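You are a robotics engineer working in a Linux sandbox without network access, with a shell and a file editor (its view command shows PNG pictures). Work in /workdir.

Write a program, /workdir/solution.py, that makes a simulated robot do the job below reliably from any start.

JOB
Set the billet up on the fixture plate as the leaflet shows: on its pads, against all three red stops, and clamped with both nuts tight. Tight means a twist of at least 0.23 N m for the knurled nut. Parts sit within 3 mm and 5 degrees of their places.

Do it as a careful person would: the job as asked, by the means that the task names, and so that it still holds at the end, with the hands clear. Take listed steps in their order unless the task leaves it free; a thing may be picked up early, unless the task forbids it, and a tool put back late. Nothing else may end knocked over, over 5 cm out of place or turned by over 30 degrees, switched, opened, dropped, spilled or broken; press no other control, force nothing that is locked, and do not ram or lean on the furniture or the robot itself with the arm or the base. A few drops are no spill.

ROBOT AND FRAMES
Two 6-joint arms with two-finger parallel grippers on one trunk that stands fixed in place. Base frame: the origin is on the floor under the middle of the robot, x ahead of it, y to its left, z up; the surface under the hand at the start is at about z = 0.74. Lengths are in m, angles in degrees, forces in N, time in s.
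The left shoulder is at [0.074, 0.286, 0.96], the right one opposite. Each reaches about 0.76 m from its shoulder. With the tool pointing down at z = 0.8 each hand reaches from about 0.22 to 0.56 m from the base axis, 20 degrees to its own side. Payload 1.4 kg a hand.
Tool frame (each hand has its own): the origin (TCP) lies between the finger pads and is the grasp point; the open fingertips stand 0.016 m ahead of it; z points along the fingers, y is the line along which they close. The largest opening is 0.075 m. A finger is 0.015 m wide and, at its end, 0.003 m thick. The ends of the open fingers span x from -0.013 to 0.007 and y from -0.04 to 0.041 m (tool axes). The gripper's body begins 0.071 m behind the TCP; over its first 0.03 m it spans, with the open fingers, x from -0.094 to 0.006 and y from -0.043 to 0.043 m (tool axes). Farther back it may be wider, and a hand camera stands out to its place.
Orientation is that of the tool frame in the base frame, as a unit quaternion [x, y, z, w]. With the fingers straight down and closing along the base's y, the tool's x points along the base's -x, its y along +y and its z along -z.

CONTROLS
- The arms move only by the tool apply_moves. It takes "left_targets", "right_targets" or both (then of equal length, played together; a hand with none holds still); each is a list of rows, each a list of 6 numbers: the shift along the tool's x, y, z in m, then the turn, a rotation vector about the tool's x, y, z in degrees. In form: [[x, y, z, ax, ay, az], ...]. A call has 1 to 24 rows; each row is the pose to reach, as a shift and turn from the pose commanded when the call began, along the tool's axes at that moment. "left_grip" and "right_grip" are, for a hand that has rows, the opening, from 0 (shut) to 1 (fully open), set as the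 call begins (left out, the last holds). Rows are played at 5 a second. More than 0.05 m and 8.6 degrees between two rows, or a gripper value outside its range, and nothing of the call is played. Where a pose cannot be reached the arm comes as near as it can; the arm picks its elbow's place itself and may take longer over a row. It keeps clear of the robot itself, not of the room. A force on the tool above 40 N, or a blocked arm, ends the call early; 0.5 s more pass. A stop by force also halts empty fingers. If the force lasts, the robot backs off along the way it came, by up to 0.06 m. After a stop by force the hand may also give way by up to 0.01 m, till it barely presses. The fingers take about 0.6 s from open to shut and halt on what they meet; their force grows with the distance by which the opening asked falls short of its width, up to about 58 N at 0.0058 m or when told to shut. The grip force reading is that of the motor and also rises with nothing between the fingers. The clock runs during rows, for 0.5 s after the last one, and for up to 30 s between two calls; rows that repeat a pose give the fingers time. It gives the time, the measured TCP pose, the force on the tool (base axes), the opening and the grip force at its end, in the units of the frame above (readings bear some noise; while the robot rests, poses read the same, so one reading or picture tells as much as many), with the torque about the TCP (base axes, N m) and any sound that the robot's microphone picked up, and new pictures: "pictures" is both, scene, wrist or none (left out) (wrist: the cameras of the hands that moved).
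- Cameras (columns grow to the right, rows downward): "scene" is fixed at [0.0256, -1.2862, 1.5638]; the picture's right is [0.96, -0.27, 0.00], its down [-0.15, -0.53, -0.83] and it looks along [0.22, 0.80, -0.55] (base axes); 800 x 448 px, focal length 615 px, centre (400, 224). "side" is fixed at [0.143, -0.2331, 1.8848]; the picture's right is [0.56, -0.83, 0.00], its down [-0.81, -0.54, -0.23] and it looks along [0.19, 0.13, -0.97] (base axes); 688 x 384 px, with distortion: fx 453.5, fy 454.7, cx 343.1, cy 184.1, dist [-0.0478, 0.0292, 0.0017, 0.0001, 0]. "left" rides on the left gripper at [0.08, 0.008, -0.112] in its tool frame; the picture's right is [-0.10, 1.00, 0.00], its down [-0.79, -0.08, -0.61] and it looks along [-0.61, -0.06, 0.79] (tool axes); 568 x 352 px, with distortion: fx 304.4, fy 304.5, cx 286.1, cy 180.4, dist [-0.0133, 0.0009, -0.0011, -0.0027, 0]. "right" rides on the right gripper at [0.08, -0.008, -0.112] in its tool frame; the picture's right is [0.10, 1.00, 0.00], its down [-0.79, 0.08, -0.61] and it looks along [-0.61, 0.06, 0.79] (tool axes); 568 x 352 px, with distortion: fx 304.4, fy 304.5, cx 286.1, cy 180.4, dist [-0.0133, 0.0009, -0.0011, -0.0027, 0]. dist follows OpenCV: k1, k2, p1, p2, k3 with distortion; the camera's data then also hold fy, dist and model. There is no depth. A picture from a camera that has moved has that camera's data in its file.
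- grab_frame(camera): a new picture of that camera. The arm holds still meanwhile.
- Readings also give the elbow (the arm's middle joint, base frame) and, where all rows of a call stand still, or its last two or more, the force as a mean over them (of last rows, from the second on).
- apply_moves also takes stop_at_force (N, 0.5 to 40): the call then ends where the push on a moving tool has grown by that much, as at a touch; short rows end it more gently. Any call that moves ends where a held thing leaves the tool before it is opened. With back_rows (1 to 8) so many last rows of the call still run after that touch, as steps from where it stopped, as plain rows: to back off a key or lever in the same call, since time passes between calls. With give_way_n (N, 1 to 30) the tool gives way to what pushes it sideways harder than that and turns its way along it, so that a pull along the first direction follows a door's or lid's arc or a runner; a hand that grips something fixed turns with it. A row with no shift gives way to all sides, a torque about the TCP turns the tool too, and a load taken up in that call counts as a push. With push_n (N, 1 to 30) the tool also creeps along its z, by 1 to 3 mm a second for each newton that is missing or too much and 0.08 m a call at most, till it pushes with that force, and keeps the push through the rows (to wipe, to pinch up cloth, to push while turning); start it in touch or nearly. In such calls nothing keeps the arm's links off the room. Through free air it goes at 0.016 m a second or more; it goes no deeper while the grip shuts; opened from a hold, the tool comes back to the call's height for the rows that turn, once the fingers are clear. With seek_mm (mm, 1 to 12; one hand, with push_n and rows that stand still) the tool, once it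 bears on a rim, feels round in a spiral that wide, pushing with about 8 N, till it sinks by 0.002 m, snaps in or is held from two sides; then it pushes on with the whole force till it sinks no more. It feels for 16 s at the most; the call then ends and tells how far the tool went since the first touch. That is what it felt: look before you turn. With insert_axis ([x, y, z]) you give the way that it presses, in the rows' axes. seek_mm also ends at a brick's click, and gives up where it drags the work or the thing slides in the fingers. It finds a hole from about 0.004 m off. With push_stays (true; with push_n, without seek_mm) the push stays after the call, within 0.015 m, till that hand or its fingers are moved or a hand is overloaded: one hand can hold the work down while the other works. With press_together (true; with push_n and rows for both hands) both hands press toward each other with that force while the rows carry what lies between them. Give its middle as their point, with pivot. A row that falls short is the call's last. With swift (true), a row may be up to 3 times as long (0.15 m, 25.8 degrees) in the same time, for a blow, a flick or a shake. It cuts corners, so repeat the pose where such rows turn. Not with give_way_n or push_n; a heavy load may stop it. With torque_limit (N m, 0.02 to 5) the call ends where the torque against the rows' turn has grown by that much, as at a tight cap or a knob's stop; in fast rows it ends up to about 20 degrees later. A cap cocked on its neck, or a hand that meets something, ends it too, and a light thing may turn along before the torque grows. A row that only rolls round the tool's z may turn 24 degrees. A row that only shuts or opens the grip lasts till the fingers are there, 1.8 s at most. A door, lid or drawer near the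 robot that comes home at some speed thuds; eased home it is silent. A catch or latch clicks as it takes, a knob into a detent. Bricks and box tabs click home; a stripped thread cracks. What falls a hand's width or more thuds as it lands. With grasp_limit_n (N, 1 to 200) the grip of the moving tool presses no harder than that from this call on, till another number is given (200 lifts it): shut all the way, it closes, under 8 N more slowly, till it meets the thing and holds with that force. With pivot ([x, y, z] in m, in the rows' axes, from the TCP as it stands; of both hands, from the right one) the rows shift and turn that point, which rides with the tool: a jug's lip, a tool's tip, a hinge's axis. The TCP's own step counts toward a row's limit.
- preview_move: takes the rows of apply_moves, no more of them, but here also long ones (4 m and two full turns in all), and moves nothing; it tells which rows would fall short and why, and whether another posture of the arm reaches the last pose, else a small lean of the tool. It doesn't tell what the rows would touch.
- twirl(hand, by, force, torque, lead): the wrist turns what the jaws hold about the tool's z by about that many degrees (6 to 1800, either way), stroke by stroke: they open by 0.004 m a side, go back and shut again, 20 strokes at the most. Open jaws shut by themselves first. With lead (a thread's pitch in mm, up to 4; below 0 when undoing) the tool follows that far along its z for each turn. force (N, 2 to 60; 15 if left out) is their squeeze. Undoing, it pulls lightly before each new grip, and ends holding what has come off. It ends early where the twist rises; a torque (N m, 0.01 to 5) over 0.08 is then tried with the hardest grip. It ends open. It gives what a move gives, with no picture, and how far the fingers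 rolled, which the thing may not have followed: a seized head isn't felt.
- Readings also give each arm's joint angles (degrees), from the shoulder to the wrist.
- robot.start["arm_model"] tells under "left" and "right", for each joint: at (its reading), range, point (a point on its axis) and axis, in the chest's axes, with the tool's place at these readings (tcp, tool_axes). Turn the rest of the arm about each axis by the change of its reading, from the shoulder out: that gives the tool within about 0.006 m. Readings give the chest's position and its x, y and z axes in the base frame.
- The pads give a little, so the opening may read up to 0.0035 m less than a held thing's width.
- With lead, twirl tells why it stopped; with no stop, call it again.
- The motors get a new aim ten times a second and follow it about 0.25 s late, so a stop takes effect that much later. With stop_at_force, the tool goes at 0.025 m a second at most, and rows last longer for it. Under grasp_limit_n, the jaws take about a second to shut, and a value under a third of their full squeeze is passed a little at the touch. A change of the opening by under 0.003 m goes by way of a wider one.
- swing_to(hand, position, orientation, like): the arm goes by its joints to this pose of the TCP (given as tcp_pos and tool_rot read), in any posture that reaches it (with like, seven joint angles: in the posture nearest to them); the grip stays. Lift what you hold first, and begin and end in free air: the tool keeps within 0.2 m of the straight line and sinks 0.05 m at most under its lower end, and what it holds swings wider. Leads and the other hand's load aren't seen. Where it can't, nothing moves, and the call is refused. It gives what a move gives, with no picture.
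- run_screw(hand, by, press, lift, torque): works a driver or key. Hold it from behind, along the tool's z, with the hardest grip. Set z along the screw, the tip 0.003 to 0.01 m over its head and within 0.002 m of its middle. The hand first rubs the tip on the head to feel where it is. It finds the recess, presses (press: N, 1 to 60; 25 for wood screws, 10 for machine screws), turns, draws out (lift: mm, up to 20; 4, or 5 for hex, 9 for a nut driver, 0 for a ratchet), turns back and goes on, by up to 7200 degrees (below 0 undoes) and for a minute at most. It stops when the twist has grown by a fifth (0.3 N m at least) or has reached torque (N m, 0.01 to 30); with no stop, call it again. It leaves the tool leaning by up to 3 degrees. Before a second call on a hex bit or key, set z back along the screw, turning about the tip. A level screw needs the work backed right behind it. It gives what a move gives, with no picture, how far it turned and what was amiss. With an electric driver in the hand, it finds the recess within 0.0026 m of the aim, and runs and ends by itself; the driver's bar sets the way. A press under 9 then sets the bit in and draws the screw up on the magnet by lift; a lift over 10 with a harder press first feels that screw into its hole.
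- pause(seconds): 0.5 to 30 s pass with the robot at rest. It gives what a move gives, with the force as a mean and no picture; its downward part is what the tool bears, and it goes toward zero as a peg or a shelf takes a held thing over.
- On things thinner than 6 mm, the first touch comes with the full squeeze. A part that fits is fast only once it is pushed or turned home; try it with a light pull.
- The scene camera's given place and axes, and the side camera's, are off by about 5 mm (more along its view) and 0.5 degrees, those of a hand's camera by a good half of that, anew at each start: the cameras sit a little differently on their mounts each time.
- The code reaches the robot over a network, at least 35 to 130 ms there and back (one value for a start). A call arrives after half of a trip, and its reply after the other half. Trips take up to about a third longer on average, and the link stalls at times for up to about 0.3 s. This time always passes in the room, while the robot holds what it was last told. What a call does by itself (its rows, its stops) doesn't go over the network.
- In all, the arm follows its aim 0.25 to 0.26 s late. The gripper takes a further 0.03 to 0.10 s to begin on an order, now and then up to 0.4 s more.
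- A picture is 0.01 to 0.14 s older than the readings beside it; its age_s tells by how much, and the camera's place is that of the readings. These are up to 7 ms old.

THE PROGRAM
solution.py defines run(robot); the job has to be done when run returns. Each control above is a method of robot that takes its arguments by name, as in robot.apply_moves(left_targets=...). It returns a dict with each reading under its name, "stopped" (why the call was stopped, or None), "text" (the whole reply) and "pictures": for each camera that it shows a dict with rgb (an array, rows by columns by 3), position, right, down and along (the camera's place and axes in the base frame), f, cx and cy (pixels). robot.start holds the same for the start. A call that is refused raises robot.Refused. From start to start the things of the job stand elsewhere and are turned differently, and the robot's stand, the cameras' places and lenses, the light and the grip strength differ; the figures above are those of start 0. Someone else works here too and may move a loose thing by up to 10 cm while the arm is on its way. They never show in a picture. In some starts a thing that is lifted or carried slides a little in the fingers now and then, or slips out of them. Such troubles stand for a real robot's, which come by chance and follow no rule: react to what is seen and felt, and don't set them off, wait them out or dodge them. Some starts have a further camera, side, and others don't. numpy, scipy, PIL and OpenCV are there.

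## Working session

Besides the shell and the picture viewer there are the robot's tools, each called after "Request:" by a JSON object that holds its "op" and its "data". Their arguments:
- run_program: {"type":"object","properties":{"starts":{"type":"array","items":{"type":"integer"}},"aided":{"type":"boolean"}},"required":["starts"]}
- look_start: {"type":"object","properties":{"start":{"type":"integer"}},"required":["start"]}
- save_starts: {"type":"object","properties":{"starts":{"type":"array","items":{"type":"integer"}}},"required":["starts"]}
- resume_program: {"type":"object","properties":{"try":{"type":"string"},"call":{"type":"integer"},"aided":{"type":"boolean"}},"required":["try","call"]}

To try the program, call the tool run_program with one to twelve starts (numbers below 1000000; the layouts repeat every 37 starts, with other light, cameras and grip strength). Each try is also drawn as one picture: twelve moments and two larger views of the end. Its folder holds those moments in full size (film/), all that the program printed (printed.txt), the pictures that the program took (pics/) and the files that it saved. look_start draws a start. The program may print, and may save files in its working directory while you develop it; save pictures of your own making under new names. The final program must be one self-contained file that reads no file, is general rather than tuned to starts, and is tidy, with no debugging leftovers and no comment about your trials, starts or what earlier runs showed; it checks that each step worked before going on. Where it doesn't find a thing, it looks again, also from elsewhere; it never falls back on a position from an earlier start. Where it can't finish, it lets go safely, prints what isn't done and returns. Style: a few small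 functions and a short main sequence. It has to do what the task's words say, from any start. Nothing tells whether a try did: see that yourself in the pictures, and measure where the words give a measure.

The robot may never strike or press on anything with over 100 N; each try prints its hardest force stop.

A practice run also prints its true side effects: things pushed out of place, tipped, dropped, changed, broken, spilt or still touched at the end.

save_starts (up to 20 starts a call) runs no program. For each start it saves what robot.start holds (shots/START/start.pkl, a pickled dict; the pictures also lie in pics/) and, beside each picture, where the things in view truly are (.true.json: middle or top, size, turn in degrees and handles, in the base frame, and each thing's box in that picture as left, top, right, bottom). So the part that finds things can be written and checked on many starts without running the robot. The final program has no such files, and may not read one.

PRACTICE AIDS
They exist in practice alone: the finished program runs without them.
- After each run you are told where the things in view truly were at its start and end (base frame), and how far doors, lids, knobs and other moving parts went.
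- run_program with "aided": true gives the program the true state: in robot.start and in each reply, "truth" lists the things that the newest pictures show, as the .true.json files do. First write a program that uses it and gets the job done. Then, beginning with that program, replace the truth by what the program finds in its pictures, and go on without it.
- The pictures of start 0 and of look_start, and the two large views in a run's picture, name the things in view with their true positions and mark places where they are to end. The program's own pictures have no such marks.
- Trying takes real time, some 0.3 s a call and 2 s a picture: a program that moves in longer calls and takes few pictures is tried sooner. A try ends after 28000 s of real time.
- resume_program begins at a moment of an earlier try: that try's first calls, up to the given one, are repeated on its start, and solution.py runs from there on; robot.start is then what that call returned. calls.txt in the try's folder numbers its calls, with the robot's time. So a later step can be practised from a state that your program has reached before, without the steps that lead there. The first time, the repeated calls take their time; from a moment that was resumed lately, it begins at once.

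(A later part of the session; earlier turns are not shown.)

```bash
cd /workdir && cat src/h_plan.py src/i_bench.py src/j_move.py
```

```text
# ---------------------------------------------------------------- planning grasps

GRIP, TIP_CORNERS = np.array([0.0015, 0, 0.012]), np.array([[0.0065, 0, 0.016], [-0.0045, 0, 0.014]])
FINGER_SKIN = np.concatenate([solid.skin(0.006) for solid in FINGERS[1]])
BODY_SKIN = np.concatenate([solid.skin(0.016) for solid in PALM + [CAMERA]])
SIGHT_LINE = np.linspace([0.008, 0, 0], [0.08, 0, -0.112], 16)
GAP = 0.016
TRAIL = 0.018  # how far the soft arm trails its aim as it drags a thing
TILTS = *range(-55, 65, 5), 62, 64, 65, 66, 68, 70


def hand_points(opening):
    finger = FINGER_SKIN + [0, opening / 2, 0]
    return np.concatenate([finger, finger * [1, -1, 1]])


class Heights:
    """A map of how high the bodies stand, with each of the margins around them."""

    STEP, CORNER, MARGINS = 0.002, np.array([-0.2, -0.9]), np.array([0.002, 0.004, 0.006, 0.01, 0.016])

    def __init__(self, bodies):
        heights = np.full((600, 900), TABLE, np.float32)
        for solid, place in bodies:
            corners = apply(place, solid.corners)
            mask = np.zeros(heights.shape, np.uint8)
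            cv2.fillConvexPoly(mask, cv2.convexHull(self.cells(corners)[:, ::-1].astype(np.int32)), 1)
            heights[mask > 0] = np.maximum(heights[mask > 0], corners[:, 2].max())
        discs = (cv2.getStructuringElement(cv2.MORPH_ELLIPSE, (2 * round(m / self.STEP) + 1,) * 2) for m in self.MARGINS)
        self.maps = np.dstack([cv2.dilate(heights, disc) for disc in discs])

    def cells(self, points):
        return np.clip(np.round((points[:, :2] - self.CORNER) / self.STEP).astype(int), 0, [599, 899])

    def margin(self, points, over=0.0):
        """The widest margin with which all the points stay that far over everything; 0 if there is none."""
        i, j = self.cells(points).T
        return np.max(self.MARGINS * np.all(self.maps[i, j] < points[:, 2:] - over, axis=0))

    def clearance(self, tool, opening, over=0.001):
        return min(self.margin(apply(tool, hand_points(opening)), over), self.margin(apply(tool, BODY_SKIN), over + 0.002))


@functools.lru_cache(maxsize=20000)
def hold(kind, spin, tilt, flip, along):
    """The tool's pose in the frame of a part that it grips."""
    axes = pointing(spin + flip, tilt)
    tips = max(*((GRIP - TIP_CORNERS) @ axes[2]), 0.003)
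    offset = (UP if kind.round else turn("z", spin)[:, 0]) * along / 1000
    return pose(offset + UP * (kind.low + tips) - axes @ GRIP, axes)


class Grasp:
    """A pose of an arm's tool at a part, with the widest gap for which there is room; cost is None if it cannot be."""

    def __init__(self, arm, tool, width, lift, heights):
        self.arm, self.tool, self.cost = arm, tool, None
        if tool[2, 2] < -0.3 and (room := arm.room(tool)) > 3 and arm.room(raised(tool, lift)) > 2:
            for gap, extra in ((GAP, 0), (GAP / 2, 3)):
                self.opening = min(width + gap, FULL_OPENING)
                if clearance := heights.clearance(tool, self.opening):
                    lean, roll = np.degrees(np.arccos(min(-tool[2, 2], 1))), arm.joints(tool)[5]
                    blind = not heights.margin(apply(tool, SIGHT_LINE), -0.004)
                    self.cost = (lean / 25) ** 2 + (max(20 - room, 0) / 10) ** 2 + (roll / 100) ** 2 + (0.006 / clearance) ** 2 + extra + 2.5 * blind
                    break


def grasps(arms, kind, place, heights, lift, skew=(0, 0, 0)):
    """The best grasp of a part at this place, for each arm and way of holding it."""
    best, up = {}, place[2, :3]
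    tilts = TILTS if up[2] > 0.9 else range(-180, 180, 5)
    for way in itertools.product(arms, tilts, (0, 180) if kind is STRAP else (0,), kind.along):
        arm, tilt, flip, along = way
        spins = (heading(up), heading(up) + 180) if kind.round and abs(up[2]) < 0.9 else kind.spins
        if kind.round and tilt >= 60 and up[2] > 0.9:
            spins = round(heading((place[:3, 3] - arm.base) @ place[:3, :3])) + np.arange(-45, 46, 3)
        for spin in spins:
            tool = hold(kind, spin, tilt, flip, along)
            tool = moved(tool, apply(tool, GRIP), np.r_[0, 0, 0, skew]) if any(skew) else tool
            grasp = Grasp(arm, place @ tool, kind.width + 0.01 * any(skew), lift, heights)
            if grasp.cost is not None:
                grasp.cost += 1.5 * (along != kind.along[0])
                if way not in best or grasp.cost < best[way].cost:
                    best[way] = grasp
    return best


def pickups(bench, thing):
    """The grasps of a thing where it is, if need be a little high. A long one may be met askew: it lines up as the fingers shut."""
    kind, heights, best = thing.kind, Heights(bench.bodies(thing)), {}
    yaws, rolls = ((0,), (0,)) if kind.round else ((0, -8, 8, -15, 15, -22, 22), (0, -6, 6, -12, 12))
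    variants = itertools.product(yaws, rolls, {0, {BILLET: 0.007, STRAP: 0.0025}.get(kind, kind.drop)})
    for extra, yaw, roll, rise in sorted(((yaw / 7) ** 2 + (roll / 5) ** 2 + 500 * rise, yaw, roll, rise) for yaw, roll, rise in variants):
        if not (roll and rise > 0.005) and extra < min((grasp.cost for grasp in best.values()), default=np.inf) + 4:
            for way, grasp in grasps(bench.arms, kind, raised(thing.place, rise), heights, 0.02, (roll, 0, yaw)).items():
                grasp.cost += extra
                if way not in best or grasp.cost < best[way].cost:
                    best[way] = grasp
    return best


def rests(bench, thing):
    """Places where a part may be put down to be gripped anew, each with its cost."""
    kind, heights, spots = thing.kind, Heights(bench.bodies(thing)), []
    ring = np.array([turn("z", a)[0] * r for a in range(0, 360, 15) for r in (0.01, 0.025, 0.035 if kind.round else 0.05)])
    grid = [np.array([x, y, TABLE]) for x in bench.plate[0, 3] + np.arange(-0.125, 0.16, 0.025) for y in np.arange(-0.45, 0.46, 0.025)]
    for spot in sorted(grid, key=lambda p: sum(np.linalg.norm(p - arm.base) ** 4 for arm in bench.arms)):
        if heights.margin(spot + ring, -0.001) >= 0.006 and all(np.linalg.norm(spot - other) > 0.09 for other in spots):
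            spots.append(spot)
    turned = [pose(spot, turn("z", yaw)) for spot in spots[:8] for yaw in range(0, 360, 30)]
    places = [(6 if kind in PEGS else 3, place) for place in (turned[::12] if kind.round else turned)]
    if kind in PEGS:
        holes = [bench.plate @ seat for peg_kind in PEGS for seat in peg_kind.seats]
        places += [(3, hole) for hole in holes if heights.margin(raised(hole, 0.015)[None, :3, 3]) >= 0.01]
    if kind.round and thing.place[2, 2] < 0.9:
        places += [(3, kind.laid(spot, 90)) for spot in turned]
        places += [(5, kind.laid(spot, 110)) for spot in turned]
    return places


class Move:
    """One carrying of a thing to a place; pick and put are the tool's poses on it at the two ends."""

    def __init__(self, thing, pick, place, put):
        self.thing, self.arm, self.origin, self.place = thing, pick.arm, thing.place, place
        self.pick, self.put = inv(thing.place) @ pick.tool, inv(raised(place, thing.kind.drop)) @ put.tool
        self.openings = pick.opening, put.opening


def first_move(bench, thing, starts, seat, ends):
    """The first move on the cheapest route of a thing to a seat, straight or by way of rests."""
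    kind, onward = thing.kind, {way: (grasp.cost, seat, grasp) for way, grasp in ends.items()}
    cheapest = lambda ways: min([(ways[w].cost + onward[w][0], w) for w in ways if w in onward], key=lambda c: c[0], default=(np.inf, None))
    if cheapest(starts)[0] > 9:
        heights = Heights(bench.bodies(thing))
        stops = [(cost, place, grasps(bench.arms, kind, raised(place, kind.drop), heights, 0.02)) for cost, place in rests(bench, thing)]
        for cost, place, ways in stops * 3:
            cost += cheapest(ways)[0]
            onward.update({w: (cost + g.cost, place, g) for w, g in ways.items() if cost + g.cost < onward.get(w, [np.inf])[0]})
    cost, way = cheapest(starts)
    if way is None:
        return None
    note("plan", kind.name, way[0].side, way[1:], round(starts[way].cost, 1), round(cost, 1), "direct" if onward[way][1] is seat else np.round(onward[way][1][:3, [3, 2]].T, 2).tolist())
    return Move(thing, starts[way], *onward[way][1:])


def plan(bench, kind, doubt):
    """Pairs the loose parts of a kind with the free seats, and gives the next move. `doubt` varies the choice."""
    things, seats, random = bench.loose(kind), bench.free_seats(kind), np.random.default_rng(doubt)
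    starts = [pickups(bench, thing) for thing in things]
    for grasp in (grasp for ways in starts for grasp in ways.values()):
        grasp.cost += random.uniform(0, min(doubt, 4))
    near = lambda seat: next((thing for thing in things if thing.covers(seat[:3, 3], 0.004)), None)
    ends = [grasps(bench.arms, kind, raised(seat, kind.drop), Heights(bench.bodies(near(seat))), kind.entry + 0.008) for seat in seats]
    ends = [{way: grasp for way, grasp in ways.items() if kind is not BILLET or way[3] == 0} for ways in ends]
    free = lambda i, j: near(seats[j]) in (None, things[i])
    cost = functools.cache(lambda i, j: min([starts[i][way].cost + ends[j][way].cost for way in starts[i] if way in ends[j]], default=99) if free(i, j) else 999)
    order = min(itertools.permutations(range(len(seats)), len(things)), key=lambda p: sum(cost(*pair) for pair in enumerate(p)))
    for i, j in sorted(enumerate(order), key=lambda pair: (cost(*pair) < 9, cost(*pair))):
        if free(i, j) and (move := first_move(bench, things[i], starts[i], seats[j], ends[j])):
            return move
    return None


def dragged(thing, point, shift):
    """The places through which a thing slides, trailing and turning, when a point of it is dragged so far."""
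    places, steps = [thing.place], round(np.linalg.norm(shift) / 0.006)
    for at in point + np.arange(steps)[:, None] * shift / steps:
        lever = (at - apply(places[-1], [0, 0, thing.kind.height / 2])) * [1, 1, 0]
        spin = np.cross(lever, shift / steps) / (lever @ lever + 0.035**2)
        places.append(pose(shift / steps) @ moved(places[-1], at, np.r_[0, 0, 0, np.degrees(spin)]))
    return places


def plan_drag(bench, thing):
    """How to drag a thing with shut fingertips on its top to where it can be gripped: the arm, its pose there, the shift."""
    kind, heights, choices = thing.kind, Heights(bench.bodies(thing)), []
    around, top = Heights(bench.bodies()), apply(thing.place, kind.corners)[:, 2].max()
    for along in (0, -0.03, 0.03):
        point = np.r_[(thing.centre + along * thing.place[:3, 0])[:2], top]
        presses = []
        for arm, yaw, tilt in itertools.product(bench.arms, range(0, 360, 15), TILTS):
            axes = pointing(yaw, tilt)
            tool = pose(point - axes @ max(TIP_CORNERS, key=lambda corner: -axes[2] @ corner), axes)
            if (cost := Grasp(arm, raised(tool, 0.003), -GAP / 2, 0.01, around).cost) is not None:
                presses.append((cost, arm, tool))
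        presses.sort(key=lambda press: press[0])
        for angle, length in itertools.product(range(0, 360, 20), (0.025, 0.05, 0.09)):
            shift = turn("z", angle)[:, 0] * length
            places = dragged(thing, point, shift)
            if places[-1][0, 3] > min(point[0], bench.plate[0, 3] - 0.05) and all(heights.margin(apply(place, kind.skin), -0.003) for place in places[2:]):
                free = lambda arm, tool: all(Grasp(arm, pose(shift * k + UP * 0.002) @ tool, -GAP / 2, 0, heights).cost is not None for k in (1 + TRAIL / length, 0.8, 0.4))
                if press := next((press for press in presses if free(*press[1:])), None):
                    far = min(np.linalg.norm(places[-1][:3, 3] - arm.base) for arm in bench.arms)
                    ahead = sorted(grasp.cost for grasp in grasps(bench.arms, kind, raised(places[-1], kind.drop), heights, 0.02).values())
                    choices.append((np.mean((ahead + [20] * 3)[:3]) + 60 * far + 0.5 * press[0], *press[1:], shift))
    if not choices:
        raise Trouble(f"no way was found to carry the {kind.name}")
    note("drag plan", *[(round(c[0], 1), c[1].side, np.round(c[3], 3)) for c in sorted(choices, key=lambda c: c[0])[:3]])
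    return min(choices, key=lambda choice: choice[0])[1:]


# ---------------------------------------------------------------- the bench and what is on it

TABLE_AREA = np.array([0.51, -0.06]), (0.39, 0.66)
REACH = 0.8


class Bench:
    """The arms, and what is known of the things before them."""

    def __init__(self, robot):
        self.arms = [Arm(robot, side) for side in ("right", "left")]
        self.things = [Thing(TRUNK, pose())]
        self.misses = []  # kind and point of each part that was looked or felt for in vain

    def of(self, *kinds):
        return [thing for thing in self.things if thing.kind in kinds]

    def loose(self, kind):
        return [thing for thing in self.of(kind) if not thing.seated]

    def free_seats(self, kind):
        seats = [self.plate @ seat for seat in kind.seats]
        return [seat for seat in seats if not any(thing.seated and thing.covers(seat[:3, 3]) for thing in self.of(kind))]

    @property
    def plate(self):
        return self.of(PLATE)[0].place

    def seat_of(self, thing, height=0.003):
        """The free seat that a thing is in or at most this far over, or None."""
        for seat in self.free_seats(thing.kind):
            seat = thing.kind.like(seat, thing.place)
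            miss = np.abs(untwist(inv(seat) @ thing.place))
            if max(miss[:2]) < (0.002 if thing.kind is BILLET else 0.0026) and miss[2] < height and max(miss[3:]) < 3:
                return seat
        return None

    def bodies(self, without=None):
        return [(solid, thing.place) for thing in self.things if thing is not without for solid in thing.kind.shape]

    def blockers(self, point, kind):
        """The bodies that may hide a part of this kind at this point."""
        near = [thing for thing in self.things if thing.kind is not kind and thing.covers(point, 0.07)]
        return [(solid, thing.place) for thing in near for solid in thing.kind.shape]

    def supports(self, kind, point, tilts):
        """The heights on which a part at this point may rest, each with the tilts possible there; and whether that is its seat."""
        seats = [(seat, 0.012 if kind in (STRAP, BILLET) else 0.005, True) for seat in self.free_seats(kind) if kind in STEPS]
        seats += [(self.plate @ seat, 0.005, False) for other in PEGS if kind in PEGS for seat in other.seats]
        for seat, reach, own in seats:
            if 0 in tilts and np.linalg.norm(seat[:2, 3] - point[:2]) < reach:
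                return [(seat[2, 3], [0])], own
        under = [thing for thing in self.of(PLATE, RACK, STAND, BILLET) if thing.covers(point, -0.002) and kind in STEPS and thing.kind is not kind]
        top = max([PLATE_TOP if thing.kind is PLATE else thing.place[2, 3] + thing.kind.height for thing in under], default=TABLE)
        for holder in self.of(RACK if kind in PEGS else STAND if kind is WASHER else None):
            if 0 in tilts and holder.covers(point, 0.014):
                return [((holder.place @ holder.kind.seats[0])[2, 3], [0]), (top, tilts)], False
        return [(top, tilts)], False


def hints(bench, kind, views, centre, half, count, on_plate):
    """Spots where a part of this kind may be: strength, pose, possible tilts, and the level that it was sought on.

    Colour gives most. Grey parts are also sought by their edges where they have the leaflet or the plate behind them.
    """
    for (tilts, colour, size, height), level in itertools.product(SIGNS[kind], TABLE + np.arange(6 if on_plate else 2) * 0.02):
        yield from ((*hint, tilts, level) for hint in patches(views, colour, size, np.r_[centre[:2], level + height], half, count))
    if kind is PILLAR:
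        yield from ((*hint, (0, 180), TABLE) for hint in silhouettes(views, kind, raised(pose(), TABLE), centre, half, count))
    if on_plate and kind in (PILLAR, WASHER):
        low, high = np.maximum(centre[:2] - half, bench.plate[:2, 3] - (0.08, 0.15)), np.minimum(centre[:2] + half, bench.plate[:2, 3] + (0.08, 0.15))
        ways = [(PLATE_TOP, yaw, 90) for yaw in range(0, 360, 15)] if kind is PILLAR else [(PLATE_TOP + rise, 0, 0) for rise in (0, 0.044)]
        for level, yaw, tilt in ways:
            resting = kind.laid(pose(UP * level, turn("z", yaw)), tilt)
            yield from ((*hint, (tilt,), level) for hint in silhouettes(views, kind, resting, (low + high) / 2, (high - low) / 2, 1 if tilt else count))
    if on_plate:
        yield from ((0.8, seat, (0,), seat[2, 3]) for seat in bench.free_seats(kind))


def candidates(bench, kind, views, centre, half, count, on_plate=False):
    """What looks like this kind in the views around `centre` and is no other known thing; the best first."""
    found = []
    others = [thing for thing in bench.things if (thing.kind is not kind or thing.seated)
              and not (thing.kind in (RACK, STAND) and kind.round) and not (on_plate and thing.kind in (PLATE, BILLET))]
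    for strength, hint, tilts, level in hints(bench, kind, views, centre, half, count, on_plate):
        point = hint[:3, 3]
        supports, own = bench.supports(kind, point, tilts)
        taken = not (own and on_plate) and any(thing.covers(point, 0.003) for thing in others)
        if taken or kind in STEPS and min(np.linalg.norm((point - arm.base)[:2]) for arm in bench.arms) > REACH:
            continue
        for z, tilts in supports:
            spot, blockers = pose([*point[:2], z], hint[:3, :3]), bench.blockers(point, kind) * kind.round
            if abs(z - level) < 0.012 and (seeing := best_views(views, kind, kind.laid(spot, tilts[0]), blockers)):
                place, score = best_posture(kind, spot, tilts, seeing, blockers)
                misled = sum(other is kind and np.linalg.norm(where[:2] - point[:2]) < 0.012 for other, where in bench.misses)
                found.append(Thing(kind, place, strength * score * 0.6**misled))
    return sorted(found, key=lambda thing: -thing.score)


def take_stock(bench, kind, views, centre, half, on_plate=False):
    """Brings what is known of one kind up to date with these views."""
    wanted = len(bench.free_seats(kind)) if kind in STEPS else 1
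    known = bench.loose(kind)
    for thing in known:
        blockers = bench.blockers(thing.centre, kind)
        if seeing := best_views(views, kind, thing.place, blockers):
            thing.score = min(thing.score, 0.7 * measure(kind, thing.place, seeing, 0.008, blockers=blockers)[1].max())
    found = candidates(bench, kind, views, centre, half, wanted + (8 if kind.round else 2), on_plate) if wanted else []
    bench.things = [thing for thing in bench.things if thing not in known]
    for thing in sorted(known + found, key=lambda t: -t.score):
        if len(bench.loose(kind)) < wanted and thing.score > 0.25 and not any(other.covers(thing.centre, 0.006) for other in bench.loose(kind)):
            bench.things.append(thing)


# ---------------------------------------------------------------- moving about and looking

SIGHT = np.array([-0.34, 0, 0.94])  # in the tool frame: the camera's best line of sight past the fingers
RINGS = ((0.24, -7, (-50, -15, 20, 55)), (0.31, 4, (40, 0, -40)), (0.38, 15, (-50, -15, 20, 55)), (0.45, 27, (35, 0, -35)))


def travel(bench, arm, end, heights, cargo=np.zeros((0, 3))):
    """Takes the tool up, across and down to a pose, as low as is safe. `cargo`: points of what it holds."""
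    for other in bench.arms:
        if other is not arm and not other.parked and end is not arm.home:
            travel(bench, other, other.home, heights)
    points, start, best = np.concatenate([hand_points(arm.reading("opening")), BODY_SKIN, cargo]), arm.target, (-1, None)
    for height, pulled_in in itertools.product((0.8, 0.83, 0.86, 0.89, 0.93, 0.97), (False, True)):
        stops = [arm.within_reach(raised(tool, max(z - tool[2, 3], 0))) for tool, z in ((start, max(height, min(end[2, 3], 0.93))), (end, height))]
        if pulled_in:
            stops.insert(1, arm.polar(-np.sign(arm.base[1]) * heading(start[:3, 3] + end[:3, 3] - 2 * arm.base), 0.36, height, 0))
        path = stops[:1] + [tool for a, b in zip(stops, stops[1:]) for tool in arm.arc(a, b)]
        margin = min(heights.margin(apply(tool, points), 0.018) for tool in path)
        best = max(best, (margin, path), key=lambda b: b[0])
        if margin == Heights.MARGINS[-1]:
            break
    path, arm.parked, arm.bias = best[1], False, np.zeros(6)
    if not ((path[0][2, 3] < start[2, 3] + 0.002 or arm.line(path[0], 0.02)) and arm.regain_aim() and arm.glide(path[1:])
            and (path[-1][2, 3] < end[2, 3] + 0.002 or arm.line(end, 0.02))):
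        raise Trouble(f"the {arm.side} arm was stopped on its way: {arm.reply['stopped'] or 'out of reach'}")
    arm.parked = end is arm.home


def viewpoint(arms, point, heights, used, nearest):
    """The best arm and pose for seeing the point near and unhidden, from another side than the eyes in `used`."""
    sights, choices = [(point - eye) / np.linalg.norm(point - eye) for eye in used], []
    for yaw, pitch in itertools.product(range(0, 360, 15), range(-30, 50, 10)):
        axes = pointing(yaw, pitch)
        apart = min([np.linalg.norm(axes @ SIGHT - sight) for sight in sights], default=1)
        for arm, distance in itertools.product(arms, nearest + np.array([0, 0.04, 0.09, 0.15, 0.23])):
            cost = distance / 0.06 + 4 * (1 + axes[2] @ SIGHT) + 5 * max(0.7 - apart, 0) + abs(wrap(yaw - heading(point - arm.base))) / 90
            choices.append((cost, arm, pose(point - axes @ (distance * SIGHT + arm.mount[:3, 3]), axes)))
    for _, arm, tool in sorted(choices, key=lambda c: c[0]):
        if arm.room(tool) > 3 and all(heights.clearance(tool, opening, 0.03) > 0.012 for opening in (FULL_OPENING, 0.04, 0)):
            if heights.margin(np.linspace(point, (tool @ arm.mount)[:3, 3], 40)[6:], -0.004):
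                return arm, tool
    raise Trouble("there is no place to look from")


def look_at(bench, arms, point, nearest, count=1, used=()):
    """Takes close pictures of a point from different sides."""
    heights, views = Heights(bench.bodies()), []
    for _ in range(count):
        arm, tool = viewpoint(arms, point, heights, [*used, *(view.eye for view in views)], nearest)
        travel(bench, arm, tool, heights)
        views.append(arm.look())
    return views


def scan(bench):
    """Pictures of all the table, from high over it."""
    views = []
    for arm in bench.arms:
        arm.swing(raised(arm.target, max(0.97 - arm.target[2, 3], 0)))
        arm.regain_aim()
        arm.swing(arm.home)
    for arm in bench.arms:
        for radius, pitch, angles in RINGS:
            for inward in angles:
                arm.swing(arm.polar(inward, radius, 0.97, pitch))
                views.append(arm.look())
        arm.swing(arm.home)
        arm.parked = True
    return views


def circle_plate(arm, centre, count):
    """Pictures of the plate with the arm in varied postures."""
    random, views = np.random.default_rng(2), []
    while len(views) < count:
        yaw = heading(centre - arm.base) + (-1) ** len(views) * random.uniform(20, 100)
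        axes = pointing(yaw, random.uniform(-35, 45), random.uniform(-15, 15))
        tool = pose(centre + axes @ (SIGHT * random.uniform(0.19, 0.3) / min(axes[2] @ SIGHT, -0.1) - arm.mount[:3, 3]), axes)
        hand = apply(tool, np.vstack([BODY_SKIN, np.zeros(3)]))
        if arm.room(tool) > 3 and axes[2] @ SIGHT < -0.6 and hand[:, 2].min() > 0.885 and hand[:, 0].min() > 0.15 and hand[:, 0].max() < centre[0] + 0.17:
            arm.swing(tool)
            views.append(arm.look())
    arm.swing(arm.home)
    return views


def get_bearings(bench, views):
    """Finds the plate and calibrates the arms on it; gives all the views with their true poses."""
    guesses = {view: guess_plate(view) for view in views}
    plate = max(guesses.values(), key=lambda guess: guess[0])[1]
    for arm in bench.arms:
        own = [view for view in views if view.arm is arm]
        arm.table, arm.tips = table_colour(own), find_fingertips(own, arm.mount)
        extra = circle_plate(arm, plate[:3, 3], 7)
        guesses.update({view: guess_plate(view) for view in extra})
        for view in sorted(own + extra, key=lambda v: -guesses[v][0])[:8]:
            arm.sight(view, guesses[view][1], (0.008, 0.006, 0.003), (0.03, 6))
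        if len(arm.sightings) < 3:
            raise Trouble("the fixture plate was not found")
    plate = calibrate(bench.arms, plate)
    for arm in bench.arms:
        arm.sightings = []
    for view in guesses:
        view.arm.sight(view.arm.locate(view), plate, (0.008, 0.004), (0.005, 1))
    bench.things.append(Thing(PLATE, calibrate(bench.arms, plate)))
    return [view.arm.locate(view) for view in guesses]


def survey(bench):
    """Finds the plate, the leaflet, the holders and the parts."""
    views = get_bearings(bench, scan(bench))
    bench.things.append(find_leaflet(views, bench.plate))
    for kind in SIGNS:
        take_stock(bench, kind, views, *TABLE_AREA)


def search(bench, kind, point=None):
    """Looks for missing parts: around the point, then wider, then over all the table."""
    def complete(least):
        return sum(thing.score > least for thing in bench.loose(kind)) >= len(bench.free_seats(kind))

    views = []
    for offsets in ([(0, 0)] * 3, [(-0.08, 0), (0, 0.11), (0.08, 0), (0, -0.11)]) if point is not None else ():
        for offset in offsets:
            views += look_at(bench, bench.arms, np.r_[point[:2] + offset, PLATE_TOP + 0.03], 0.26, used=[view.eye for view in views[-2:]])
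        for other in (RACK, STAND, kind):
            take_stock(bench, other, views, point, (0.18, 0.2), other is kind)
        note("search", len(views), [(round(t.score, 2), np.round(t.centre, 3), round(t.place[2, 2], 1)) for t in bench.loose(kind)])
        if complete(0.8):
            return
    views += scan(bench)
    for other in (RACK, STAND, kind):
        take_stock(bench, other, views, *TABLE_AREA, other is kind)
    note("search all", [(round(t.score, 2), np.round(t.centre, 3), round(t.place[2, 2], 1)) for t in bench.loose(kind)])
```

```bash
cd /workdir && cat src/k_do.py; cat src/x_dev.py; cat tmp/ed.py
```

```text
# ---------------------------------------------------------------- picking and placing

MISHAPS = 4  # with one kind of part, before giving up
SQUEEZE = 100  # N: more than the fingers can give
NUDGES = [(0, 0), (0, 0), (1, 0), (-1, 0), (0, 0), (2, 0), (-2, 0), (0, 0.8), (0, -0.8), (0, 0), (3.2, 0), (-3.2, 0), (4.5, 0), (-4.5, 0)]


def study(bench, arms, thing, count, used=()):
    """Close views of a thing; a long one is seen from farther and from two sides."""
    return look_at(bench, arms, thing.centre, *((0.17, count) if thing.kind.round else (0.27, 2)), used)


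def refine(bench, thing, views, slack=0.002):
    """Corrects a thing's place from views, of which the last has to show it there; gives the least score. `slack`: how unsure its height is."""
    blockers = bench.blockers(thing.centre, thing.kind)
    views = [view for view in views if unhidden(thing.kind.shape, thing.place, view, blockers)] or views
    place, scores = measure(thing.kind, thing.place, views, 0.004 + slack / 2, (0.02, 0.02, slack), blockers)
    note("refine", np.round(scores, 2), np.round(1000 * (place - thing.place)[:3, 3], 1), arm=views[-1].arm, kind=thing.kind, place=place)
    if min(scores[-1], scores.mean()) < 0.45:
        bench.misses.append((thing.kind, thing.centre))
        raise Trouble(f"the {thing.kind.name} is no longer where it was")
    thing.place = place
    return scores.min()


def approach(bench, move):
    """Brings the open hand over the part, and finds that again. Gives the views, or None if it lies otherwise than planned."""
    arm, thing, kind = move.arm, move.thing, move.thing.kind
    hover = arm.within_reach(raised(thing.place @ move.pick, 0.05))
    views = study(bench, [arm], thing, 1, [(hover @ arm.mount)[:3, 3]])
    arm.grip(move.openings[0])
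    travel(bench, arm, hover, Heights(bench.bodies()))
    views.append(arm.look())
    found = candidates(bench, kind, views, thing.centre, (0.04 if kind.round else 0.09,) * 2, 2, bench.of(PLATE)[0].covers(thing.centre))
    found = [other for other in found if other.score > 0.45 and np.linalg.norm(other.centre - thing.centre) < 0.03]
    note("approach", [(round(f.score, 2), np.round(1000 * (f.centre - thing.centre), 1)) for f in found[:2]])
    if found:
        thing.place, thing.score = kind.like(found[0].place, thing.place), found[0].score
    refine(bench, thing, views)
    change = untwist(inv(move.origin) @ thing.place)
    if np.linalg.norm(change[3:]) < 20 and Grasp(arm, thing.place @ move.pick, move.openings[0] - GAP, 0.02, Heights(bench.bodies(thing))).cost is not None:
        return views
    return None


def pick(bench, move, views):
    """Grips the part and lifts it a little; gives its pose in the tool frame."""
    arm, thing, kind = move.arm, move.thing, move.thing.kind
    tool = lambda: thing.place @ move.pick
    arm.settle(arm.within_reach(raised(tool(), kind.height - kind.low + 0.01)), 0.003, 3)
    arm.settle(tool(), 0.003, 2)
    refine(bench, thing, views + [arm.look()])
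    if np.linalg.norm((arm.tool - tool())[:3, 3]) > 0.0012:
        arm.settle(tool(), 0.0012, 5)
    shift = apply(inv(arm.tool) @ tool(), GRIP) - GRIP
    arm.grip(0, grasp_limit_n=SQUEEZE)
    note("gripped", arm.reading("opening"), np.round(1000 * shift, 1), arm=arm)
    if not arm.holds(kind.width) or not arm.line(arm.within_reach(raised(arm.target, kind.entry + 0.014)), 0.006):
        bench.misses.append((kind, thing.centre))
        raise Trouble(f"the {kind.name} was not picked up")
    return pose(shift * [1, 0, 1]) @ inv(move.put)


def on_plate(bench, view):
    """The shift that takes a place on the plate to where this view has it."""
    camera, plugs = sight_plate(view, bench.plate)
    note("plugs", plugs)
    return np.eye(4) if camera is None else view.pose @ inv(camera)


def check_hold(arm, kind):
    if not arm.holds(kind.width):
        raise Trouble(f"the {kind.name} slipped out of the fingers")


def line_up(bench, move, held):
    """Looks at the held part, which may have slid down, and at the plate. Gives its pose in the tool frame, and its place as this arm has it."""
    arm, kind = move.arm, move.thing.kind
    view = arm.look()
    check_hold(arm, kind)
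    place = pose((on_plate(bench, view) @ move.place)[:3, 3], move.place[:3, :3])
    fits = [measure(kind, raised(view.tool @ held, -slide), [view], 0.004, (0.003, 0.003, 0.003 + slide)) for slide in np.arange(0, 0.02, 0.004)]
    seen, scores = max(fits, key=lambda f: f[1][0] * (1.3 if f is fits[0] else 1))
    note("line up", np.round(1000 * (place - move.place)[:3, 3], 1), np.round([f[1][0] for f in fits], 2), np.round(1000 * (inv(view.tool) @ seen - held)[:3, 3], 1), arm=arm, kind=kind, place=seen, seat=place, before=view.tool @ held)
    return inv(view.tool) @ seen if scores[0] > 0.5 else held, place


def insert(bench, move, held):
    """Lowers the part into its hole or over its stud, trying again a little to the side where it does not go."""
    arm, kind = move.arm, move.thing.kind
    for ahead, aside in NUDGES:
        if ahead == aside == 0:
            held, place = line_up(bench, move, held)
        tool = place @ inv(held)
        tool[:3, 3] += 0.0015 * (ahead * np.cross(tool[:3, 1], UP) + aside * tool[:3, 1])
        arm.settle(raised(tool, kind.entry + 0.004))
        before = arm.tool
        arm.line(raised(tool, kind.drop - 0.004), 0.003)
        check_hold(arm, kind)
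        miss = (arm.tool - tool)[:3, 3]
        note("insert", ahead, aside, np.round(1000 * (before - tool)[:2, 3], 1), np.round(1000 * (arm.tool @ held - place)[:3, 3], 1), np.round(arm.reading("contact_force")), arm=arm)
        if start_thread(bench, move, tool, place) if kind is NUT else miss[2] < kind.entry - 0.006 and np.hypot(*miss[:2]) < 0.01:
            return
        arm.line(raised(tool, kind.entry + 0.01), 0.006)
    raise Trouble(f"the {kind.name} did not go to its place")


def set_billet(bench, move, held):
    """Sets the billet on its pads a little short of the stops, then slides it against them."""
    arm, toward = move.arm, bench.plate[:3, :3] @ [1, 1, 0]
    held, place = line_up(bench, move, held)
    at = lambda press, height: pose(press * toward + height * UP) @ place @ inv(held)
    arm.settle(at(-0.006, BILLET.entry + 0.006), 0.002, 3)
    arm.settle(at(-0.005, 0.0015), 0.002, 3)
    note("billet low", np.round(1000 * (arm.tool @ held - place)[:3, 3], 1), np.round(arm.reading("contact_force")), arm=arm)
    for press, height in ((0.02, -0.002), (0.02, -0.016), (0.005, -0.014)):
        arm.line(at(press, height), 0.003)
        note("billet", np.round(1000 * (arm.tool @ held - place)[:3, 3], 1), np.round(arm.reading("contact_force")), arm=arm)
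    check_hold(arm, BILLET)


def set_down(arm, tool):
    """Lowers what the hand holds onto a level place."""
    arm.settle(raised(tool, 0.008), 0.002, 3)
    arm.line(raised(tool, -0.003), 0.003)


def let_go(arm, opening):
    arm.grip(max(opening, arm.reading("opening")))
    arm.line(arm.within_reach(raised(arm.tool, 0.05)), 0.008)


def bring(bench, move, place, held):
    """Carries the held part to just over a place."""
    kind = move.thing.kind
    travel(bench, move.arm, move.arm.within_reach(raised(place @ inv(held), kind.entry + 0.018)), Heights(bench.bodies(move.thing)), apply(held, kind.skin))


def carry(bench, move):
    """Takes one part to its seat or to a rest on the way there. After a mishap, what the hand still holds goes back."""
    arm, thing, kind = move.arm, move.thing, move.thing.kind
    views = approach(bench, move)
    if views is None:
        return
    try:
        held = pick(bench, move, views)
        if not bench.of(PLATE)[0].covers(move.place[:3, 3]):
            bring(bench, move, move.place, held)
            set_down(arm, raised(move.place, kind.drop) @ inv(held))
        else:
            if kind is NUT:
                move.place = turning(arm, move.place @ inv(held), move.place, Heights(bench.bodies(thing)), 90)[-1] @ held
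            bring(bench, move, move.place, held)
            (set_billet if kind is BILLET else insert)(bench, move, held)
        thing.place = move.place
    except Trouble:
        if arm.holds(kind.width):
            bring(bench, move, thing.place, inv(move.pick))
            set_down(arm, thing.place @ move.pick)
        else:
            thing.place = arm.tool @ inv(move.pick)
        raise
    finally:
        let_go(arm, move.openings[1])


def drag(bench, thing):
    """Drags a thing that cannot be gripped where it lies to a better place."""
    refine(bench, thing, study(bench, bench.arms, thing, 2))
    arm, tool, shift = plan_drag(bench, thing)
    arm.grip(0)
    travel(bench, arm, arm.within_reach(raised(tool, 0.03)), Heights(bench.bodies()))
    arm.settle(raised(tool, 0.005), 0.002, 3)
    press = 0.007 + 0.035 * np.sum((tool[:2, 3] - arm.base[:2]) ** 2)  # the farther out, the softer the arm
    for k in (0, 0.5, 1, 1 + TRAIL / np.linalg.norm(shift)):
        arm.line(pose(k * shift - UP * press) @ tool, 0.004)
        note("drag", k, np.round(1000 * (arm.tool - tool)[:3, 3]), np.round(arm.reading("contact_force")), [(t['centre'], t['yaw']) for t in arm.reply.get('truth') or [] if NAMES[thing.kind.name] == t['name']], arm=arm)
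    thing.place = pose((arm.tool - tool)[:3, 3] * [1, 1, 0]) @ thing.place
    arm.line(raised(arm.tool, 0.04), 0.008)
    arm.grip(FULL_OPENING / 2)


def confirm(bench, thing):
    """Looks from two sides whether a part is in its seat."""
    views = study(bench, [arm for arm in bench.arms if not arm.parked] or bench.arms, thing, 2)
    for view in views:
        view.pose = inv(on_plate(bench, view)) @ view.pose
    if refine(bench, thing, views, 0.008 if thing.kind is NUT else 0.003) < 0.45:
        raise Trouble(f"the {thing.kind.name} is not seen in its place")
    seat = bench.seat_of(thing)
    note("confirm", seat is not None, *[np.round(untwist(inv(thing.kind.like(s, thing.place)) @ thing.place) * [1e3, 1e3, 1e3, 1, 1, 1], 1) for s in bench.free_seats(thing.kind) if np.linalg.norm((s - thing.place)[:3, 3]) < 0.02])
    if seat is not None:
        thing.place, thing.seated = seat, True


def set_all(bench, kind):
    """Brings a part of this kind to each of its seats, looking and trying again after a mishap."""
    mishaps, lost = 0, None
    for _ in range(8 + 5 * len(kind.seats)):
        if not bench.free_seats(kind) or mishaps > MISHAPS:
            break
        checkpoint(bench)
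        thing = None
        try:
            if lost is not None or not bench.loose(kind):
                point, lost = lost, None
                search(bench, kind, point)
            thing = next((t for t in bench.loose(kind) if bench.seat_of(t, 0.012 if kind is NUT else 0.003) is not None), None)
            if thing is None:
                move = plan(bench, kind, mishaps)
                thing = move.thing if move else max(bench.loose(kind), key=lambda t: t.score, default=None)
                if move is None:
                    if thing and (not kind.round or kind in (NUT, WASHER)):
                        drag(bench, thing)
                    raise Trouble(f"the {kind.name} could not be gripped")
                carry(bench, move)
                continue
            if kind is NUT:
                tighten(bench, thing)
            confirm(bench, thing)
        except Trouble as trouble:
            note("TROUBLE", trouble)
            mishaps += 1
            if thing := thing or min(bench.loose(kind), key=lambda t: t.score, default=None):
                bench.things.remove(thing)
                lost = thing.centre
    if bench.free_seats(kind):
        raise Trouble(f"a {kind.name} is not in its place")


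# ---------------------------------------------------------------- the nuts

TIGHT = 0.5  # N m: twice what the job asks, as the joints' friction shows in the reading


def turning(arm, tool, stud, heights, degrees):
    """The poses through which the hand is free to turn about a stud, by so many degrees at the most."""
    poses = (moved(tool, stud[:3, 3], np.r_[np.zeros(5), angle]) for angle in np.linspace(0, degrees, abs(degrees) // 5 + 1)[1:])
    return [tool, *itertools.takewhile(lambda p: Grasp(arm, p, NUT.width, 0.03, heights).cost is not None, poses)]


def start_thread(bench, move, tool, place):
    """Turns the nut onto the end of the stud, and tries with a light pull whether it has taken."""
    arm = move.arm
    poses = turning(arm, raised(tool, 0.001), place, Heights(bench.bodies(move.thing)), -170)
    arm.glide(poses)
    check_hold(arm, NUT)
    low = arm.tool[2, 3]
    arm.line(raised(poses[-1], 0.022), 0.006)
    taken = arm.tool[2, 3] - low < 0.006
    note("thread", 5 * len(poses), round(1000 * (arm.tool[2, 3] - low), 1), np.round(arm.reading("contact_force")), arm=arm)
    arm.glide([raised(poses[-1], 0.005)] if taken else [raised(tool, 0.02) for tool in poses[::-1]])
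    return taken


def tighten(bench, nut):
    """Turns a nut down, stroke by stroke, until the twist has twice stopped the hand."""
    heights, stud = Heights(bench.bodies(nut)), pose([*nut.place[:2, 3], PLATE_TOP + NUT.seats[0][2, 3] + 0.002])
    choices = [(grasp, turning(grasp.arm, turning(grasp.arm, grasp.tool, stud, heights, 85)[-1], stud, heights, -170))
               for grasp in grasps(bench.arms, NUT, stud, heights, 0.03).values()]
    if not choices:
        raise Trouble("a nut is out of reach")
    grasp, poses = max(choices, key=lambda c: len(c[1]) / (3 + c[0].cost))
    arm, stops, turned = grasp.arm, 0, 0
    travel(bench, arm, arm.within_reach(raised(grasp.tool, 0.04)), heights)
    shift = pose(apply(on_plate(bench, arm.look()), stud[:3, 3]) - stud[:3, 3])
    poses = [shift @ tool for tool in poses]
    arm.line(shift @ grasp.tool, 0.006, opening=NUT.width + GAP)
    note("tighten", arm.side, round(np.degrees(np.arccos(-grasp.tool[2, 2] * 0.999999))), 5 * len(poses))
    for _ in range(5000 // (5 * len(poses))):
        arm.glide(poses[min(range(len(poses)), key=lambda k: np.abs(poses[k] - arm.tool).sum())::-1])
        arm.settle(poses[0], 0.0015, 3)
        arm.grip(0, grasp_limit_n=SQUEEZE)
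        if not arm.holds(NUT.width):
            break
        stops = 0 if arm.glide(poses, torque_limit=TIGHT) else stops + 1
        note("stroke", stops, round(np.linalg.norm(untwist(inv(poses[0]) @ arm.tool)[3:])), np.round(1000 * (arm.tool - poses[-1])[:3, 3], 1), arm.reading("ft_torque"), arm.reading("opening"))
        arm.grip(NUT.width + GAP)
        if stops == 2:
            break
    let_go(arm, NUT.width + GAP)
    if stops < 2:
        raise Trouble("a nut did not come tight")


import pickle, time, base64, traceback
np.set_printoptions(precision=4, suppress=True, linewidth=200, legacy='1.25')
LOG=[]; DEV={'calls':0,'robot':None}
NAMES={'pad':'rest pad','stop':'stop pin','heel pillar':'heel pillar','billet':'flat billet','strap':'strap clamp','washer':'clamp washer','nut':'knurled nut'}
KINDS={k.name:k for k in (*STEPS,RACK,STAND,PLATE,LEAFLET,TRUNK)}
def note(*a,arm=None,**kw):
    if 'kind' in kw: kw['kind']=kw['kind'].name
    line=f"{DEV['calls']} "+' '.join(map(str,a))
    LOG.append(dict(kw,line=line,call=DEV['calls'],tool=None if arm is None else arm.tool,now=DEV.get('last',{}).get('truth') if arm else None))
    open('notes.txt','a').write(line+'\n')
def log(**kw): LOG.append(dict(kw,call=DEV['calls']))
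class Spy:
    def __init__(s,robot): s.r=robot; s.start=robot.start; s.Refused=robot.Refused
    def __getattr__(s,n):
        def f(**kw):
            DEV['calls']+=1; r=getattr(s.r,n)(**kw); DEV['last']=r
            LOG.append(dict(call=DEV['calls'],fn=n,raw={k:v for k,v in r.items() if k.startswith(('left_','right_'))},rows=[len(kw.get(h+'_targets',())) for h in('left','right')]))
            odd=[l for l in r.get('text','').split('\n') if l.strip() and not l.startswith(('t:','left_','right_','chest','picture','stops so far')) and 'pics/' not in l and 'joints allow' not in l]
            if odd: note('CALL',' | '.join(odd)[:260])
            return r
        return f
_look=Arm.look
def look(self):
    v=_look(self); ok,j=cv2.imencode('.jpg',v.rgb,[cv2.IMWRITE_JPEG_QUALITY,97,cv2.IMWRITE_JPEG_SAMPLING_FACTOR,cv2.IMWRITE_JPEG_SAMPLING_FACTOR_444])
    LOG.append(dict(view=dict(png=j,lens=v.lens,pose=v.pose,tool=v.tool,q=v.q,opening=v.opening,side=self.side),call=DEV['calls'],truth=self.reply.get('truth')))
    return v
Arm.look=look
def checkpoint(bench,name=None):
    S=dict(arms=[{k:v for k,v in A.__dict__.items() if k not in('robot','sightings','reply')} for A in bench.arms],things=[{**t.__dict__,'kind':t.kind.name} for t in bench.things],call=DEV['calls'])
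    pickle.dump(S,open(f"state{DEV['calls']}.pkl",'wb')); note('--- checkpoint')
def restore(robot,blob):
    S=pickle.loads(base64.b64decode(blob)) if isinstance(blob,bytes) else blob; B=Bench.__new__(Bench); B.arms=[]; B.things=[]; DEV['calls']=S['call']; B.misses=[]
    for d in S['arms']:
        A=Arm.__new__(Arm); A.__dict__.update(d); A.robot=robot; A.sightings=[]; B.arms.append(A)
        if robot is not None: A.note(robot.start)
    for d in S['things']:
        t=Thing.__new__(Thing); t.__dict__.update(d); t.kind=KINDS[d['kind']]; B.things.append(t)
    return B
def dump(): pickle.dump(LOG,open('log.pkl','wb'))
def sub(f,a,b,n=1):
    f='src/'+f; s=open(f).read(); assert s.count(a)>=1,(f,a); open(f,'w').write(s.replace(a,b) if n==0 else s.replace(a,b,n))
```

View /workdir/start0/pics/000_scene.png

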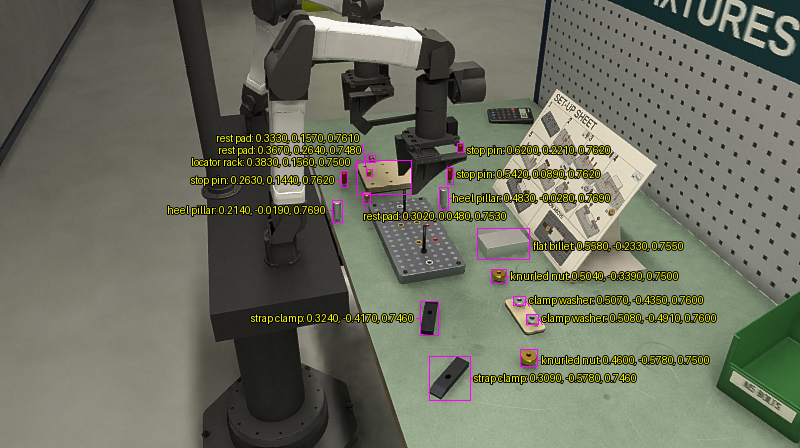

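```bash
cd /workdir && ls runs | tail -30; ls runs/032_start6; cat lg.py; cat tmp/r2.py; cat tmp/gap.py; cat tmp/lean.py; cat tmp/i1.py
```

```text
027_start7
027_start8
028_start23
029_start23
030_start11
030_start12
030_start15
030_start16
030_start18
030_start19
030_start28
030_start6
030_start7
031_start11
031_start21
031_start22
031_start24
031_start25
031_start29
031_start30
031_start32
031_start6
032_start23
032_start34
032_start36
032_start39
032_start43
032_start6
032_start64
032_start65
calls.txt
film
film.png
log.pkl
notes.txt
pics
printed.txt
solution.py
state103.pkl
state124.pkl
state129.pkl
state154.pkl
state159.pkl
state188.pkl
state194.pkl
state217.pkl
state223.pkl
state248.pkl
state253.pkl
state281.pkl
state289.pkl
state371.pkl
state376.pkl
state398.pkl
state406.pkl
state440.pkl
state445.pkl
state468.pkl
state584.pkl
state589.pkl
state698.pkl
state703.pkl
state709.pkl
state792.pkl
state875.pkl
import sys,time,pickle,glob
for f in sorted(glob.glob('src/[a-w]_*.py'))+['src/x_dev.py']: exec(open(f).read())
from dev import load,sheet,overlay
def note(*a,**k): print(*a)
np.set_printoptions(precision=2,suppress=True,linewidth=220)
def views(run,B=None):
    L=load(f'runs/{run}/log.pkl'); V={}
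    for l in L:
        if 'view' in l:
            d=l['view']; rgb=cv2.imdecode(d['png'],1); K=d['lens']; p=d['pose']
            v=View(dict(rgb=rgb,f=K[0,0],fy=K[1,1],cx=K[0,2],cy=K[1,2],right=p[:3,0],down=p[:3,1],along=p[:3,2],position=p[:3,3]))
            v.tool,v.q,v.opening,v.side,v.truth=d['tool'],d['q'],d['opening'],d['side'],l['truth']; V[l['call']]=v
            if B: v.arm=B.arms[v.side=='left']; v.arm.locate(v)
    return V,[l for l in L if 'line' in l]
def state(run,call):
    ns=sorted(int(f.split('state')[-1][:-4]) for f in glob.glob(f'runs/{run}/state*.pkl'))
    return restore(None,load(f'runs/{run}/state{max([n for n in ns if n<=call],default=ns[0])}.pkl'))
def pics(run,a,b,cols=3,scale=1,name='tmp/a.png'):
    V,N=views(run); ims=[]
    for c,v in V.items():
        if a<=c<=b:
            im=(255*(v.rgb/255)**.8).astype(np.uint8)
            for n in N:
                if n['call']==c and 'place' in n:
                    for u,w in v.project(outline(KINDS[n['kind']].shape,n['place'],v,[])[0][::2]): cv2.circle(im,(round(u),round(w)),0,(0,255,255),-1)
            cv2.putText(im,str(c),(4,16),0,.6,(255,255,0),2); ims.append(im)
    sheet(ims,cols,name,scale)
_set_billet=set_billet
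def tilts(arm):
    T=arm.reply.get('truth') or []
    return ''.join(str(s['tilt']) for s in sorted([x for x in T if x['name']=='stop pin'],key=lambda s:s['centre'][1])),[(x['yaw']%180,x['tilt'],x['centre'][2]) for x in T if x['name']=='flat billet']
def set_billet(bench, move, held):
    arm, toward = move.arm, bench.plate[:3, :3] @ [1, 1, 0]
    h, place = line_up(bench, move, held)
    for yaw,top,down in ((0,.02,-.008),(2,.012,-.008),(2,.02,-.016)):
        at = lambda press, height: pose(press * toward + height * UP) @ place @ pose(rotation=turn('z',yaw)) @ inv(h)
        arm.settle(at(-0.006, BILLET.entry + 0.006), 0.002, 3)
        arm.settle(at(-0.005, 0.0015), 0.002, 3)
        for press,height in [(top,-.002),(top,down),(.005,down)]+[(p,down) for p in np.arange(.002,-.0125,-.0015)]:
            arm.line(at(press,height),.003)
            m=arm.tool@h; low=apply(m,[0,0,0])-place[:3,3]
            note('EXP',yaw,round(press*1e3,1),round(height*1e3),np.round(1000*low,2),round(wrap(heading(m[:3,0])-heading(place[:3,0])),1),np.round(arm.reading('contact_force')),*tilts(arm),arm=arm)
        arm.line(at(-0.006, BILLET.entry + 0.012),.005)
    _set_billet(bench,move,held)
_stroke=Arm.grip
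def grip(self,opening,**k):
    _stroke(self,opening,**k)
    t=tilts(self)
    if t[0]!=DEV.get('tilts') and len(t[0])==3: DEV['tilts']=t[0]; note('LEAN',*t)
Arm.grip=grip
def run(robot):
    robot=Spy(robot); t0=time.time()
    bench=restore(robot,BLOB) if 'BLOB' in globals() else Bench(robot)
    try:
        if not bench.of(PLATE):
            survey(bench)
            note('stock',[len(a.sightings) for a in bench.arms],*[t.kind.name[:3]+'%.2f'%t.score for t in bench.things[2:]])
        for kind in STEPS: set_all(bench,kind)
        for nut in bench.of(NUT): tighten(bench,nut)
        for arm in bench.arms: travel(bench,arm,arm.home,Heights(bench.bodies()))
        print('done')
    except Exception as e:
        note('END',traceback.format_exc()); print(traceback.format_exc()[-300:] if not isinstance(e,Trouble) else e)
    checkpoint(bench); print(DEV['calls'],round(time.time()-t0),round(time.process_time())); dump()
exec(open('lg.py').read())
np.set_printoptions(precision=1)
import os
def gaps(last):
    b=last['flat billet'][0]; c=np.array(b['centre']); R=turn('z',(b['yaw']%180)-90)
    out=[]
    for s in sorted(last['stop pin'],key=lambda s:s['centre'][1]):
        p=(np.array(s['centre'])-c)@R*1000
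        out.append(max(p[0]-28,p[1]-52)-8)
    return np.array(out),[s['tilt'] for s in sorted(last['stop pin'],key=lambda s:s['centre'][1])],b['yaw']%180
G=[]
for d in sorted(glob.glob('runs/0[2-9]*')):
    if d<FROM or not os.path.exists(d+'/log.pkl') or 'done' not in open(d+'/printed.txt').read(): continue
    L=load(d+'/log.pkl'); last={}; first=None
    for l in L:
        t=l.get('truth')
        if 'plan heel' in l.get('line','') and first is None and 'flat billet' in last: first=gaps(last)
        if not t: continue
        for nm in set(x['name'] for x in t):
            xs=[x for x in t if x['name']==nm]
            if len(xs)>={'flat billet':1,'rest pad':3,'stop pin':3}.get(nm,2): last[nm]=xs
    if 'stop pin' in last: print(d[5:],first,gaps(last)); G.append(gaps(last)[0])
print(np.mean(G,0),np.std(G,0))
exec(open('lg.py').read())
import os
for d in sorted(glob.glob('runs/0[2-9]*')):
    if d<FROM or not os.path.exists(d+'/log.pkl') or 'done' not in open(d+'/printed.txt').read(): continue
    L=load(d+'/log.pkl'); prev=None; on=False; ph=[]; out=[]
    for l in L:
        w=l.get('line','x x').split()
        if w[1]=='billet' and w[2]!='low': on=True; prev=None; out=[]; ph=[]; continue
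        if w[1]=='plan': ph.append(w[2])
        if w[1] in('insert','thread','tighten'): ph.append(w[1][:3]+(w[2][0] if w[1]=='tighten' else ''))
        t=l.get('truth')
        if not t or not on: continue
        s=sorted([x for x in t if x['name']=='stop pin'],key=lambda s:s['centre'][1])
        if len(s)==3:
            k=''.join(str(x['tilt']) for x in s)
            if k!=prev: out.append('/'.join(ph[-2:])+':'+k); prev=k
    print(d[5:],' '.join(out))
exec(open('lg.py').read())
import sys
RUN=globals().get('RUN','025')
for d in sorted(glob.glob(f'runs/{RUN}_*')):
    run=d[5:]; L=load(f'{d}/log.pkl'); B=state(run,0); P=B.plate
    Pt=pose([round((P[0,3]-.02)/.05)*.05+.02,round(P[1,3]/.05)*.05,PLATE_TOP]); D=P@inv(Pt)
    N=[l for l in L if 'line' in l]
    for k,n in enumerate(N):
        if ' line up' in n['line'] and n['kind'] in('pad','stop','heel pillar','washer','nut'):
            K=KINDS[n['kind']]; c=apply(n['place'],[0,0,K.height/2]); T=n['tool']
            tr=[apply(D,t['centre']) for t in n['now'] if t['name']==NAMES[n['kind']]]
            t=min(tr,key=lambda p:np.linalg.norm(p-c)); corr=(n['seat'][:3,3]-min([(P@s)[:3,3] for s in K.seats],key=lambda s:np.linalg.norm(s-n['seat'][:3,3])))
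            ah=np.cross(T[:3,1],UP); ah/=np.linalg.norm(ah); e=t+corr-c; e0=t+corr-apply(n['before'],[0,0,K.height/2])
            tilt=np.degrees(np.arcsin(-T[2,0]))
            nx=next(m['line'] for m in N[k+1:] if ' insert' in m['line'])
            z=float(nx.split('] [')[1].split()[-1])
            if (abs(tilt)>=28 or z>7): print(run[9:].ljust(3),n['call'],n['kind'][:4],'tilt %3d'%tilt,'err ahead/side/z',np.array([e@ah,e@T[:3,1],e[2]])*1e3,'prior',np.array([e0@ah,e0@T[:3,1],e0[2]])*1e3,'corr ah %.1f'%(corr@ah*1e3),'FAIL' if z>7 else '')
```

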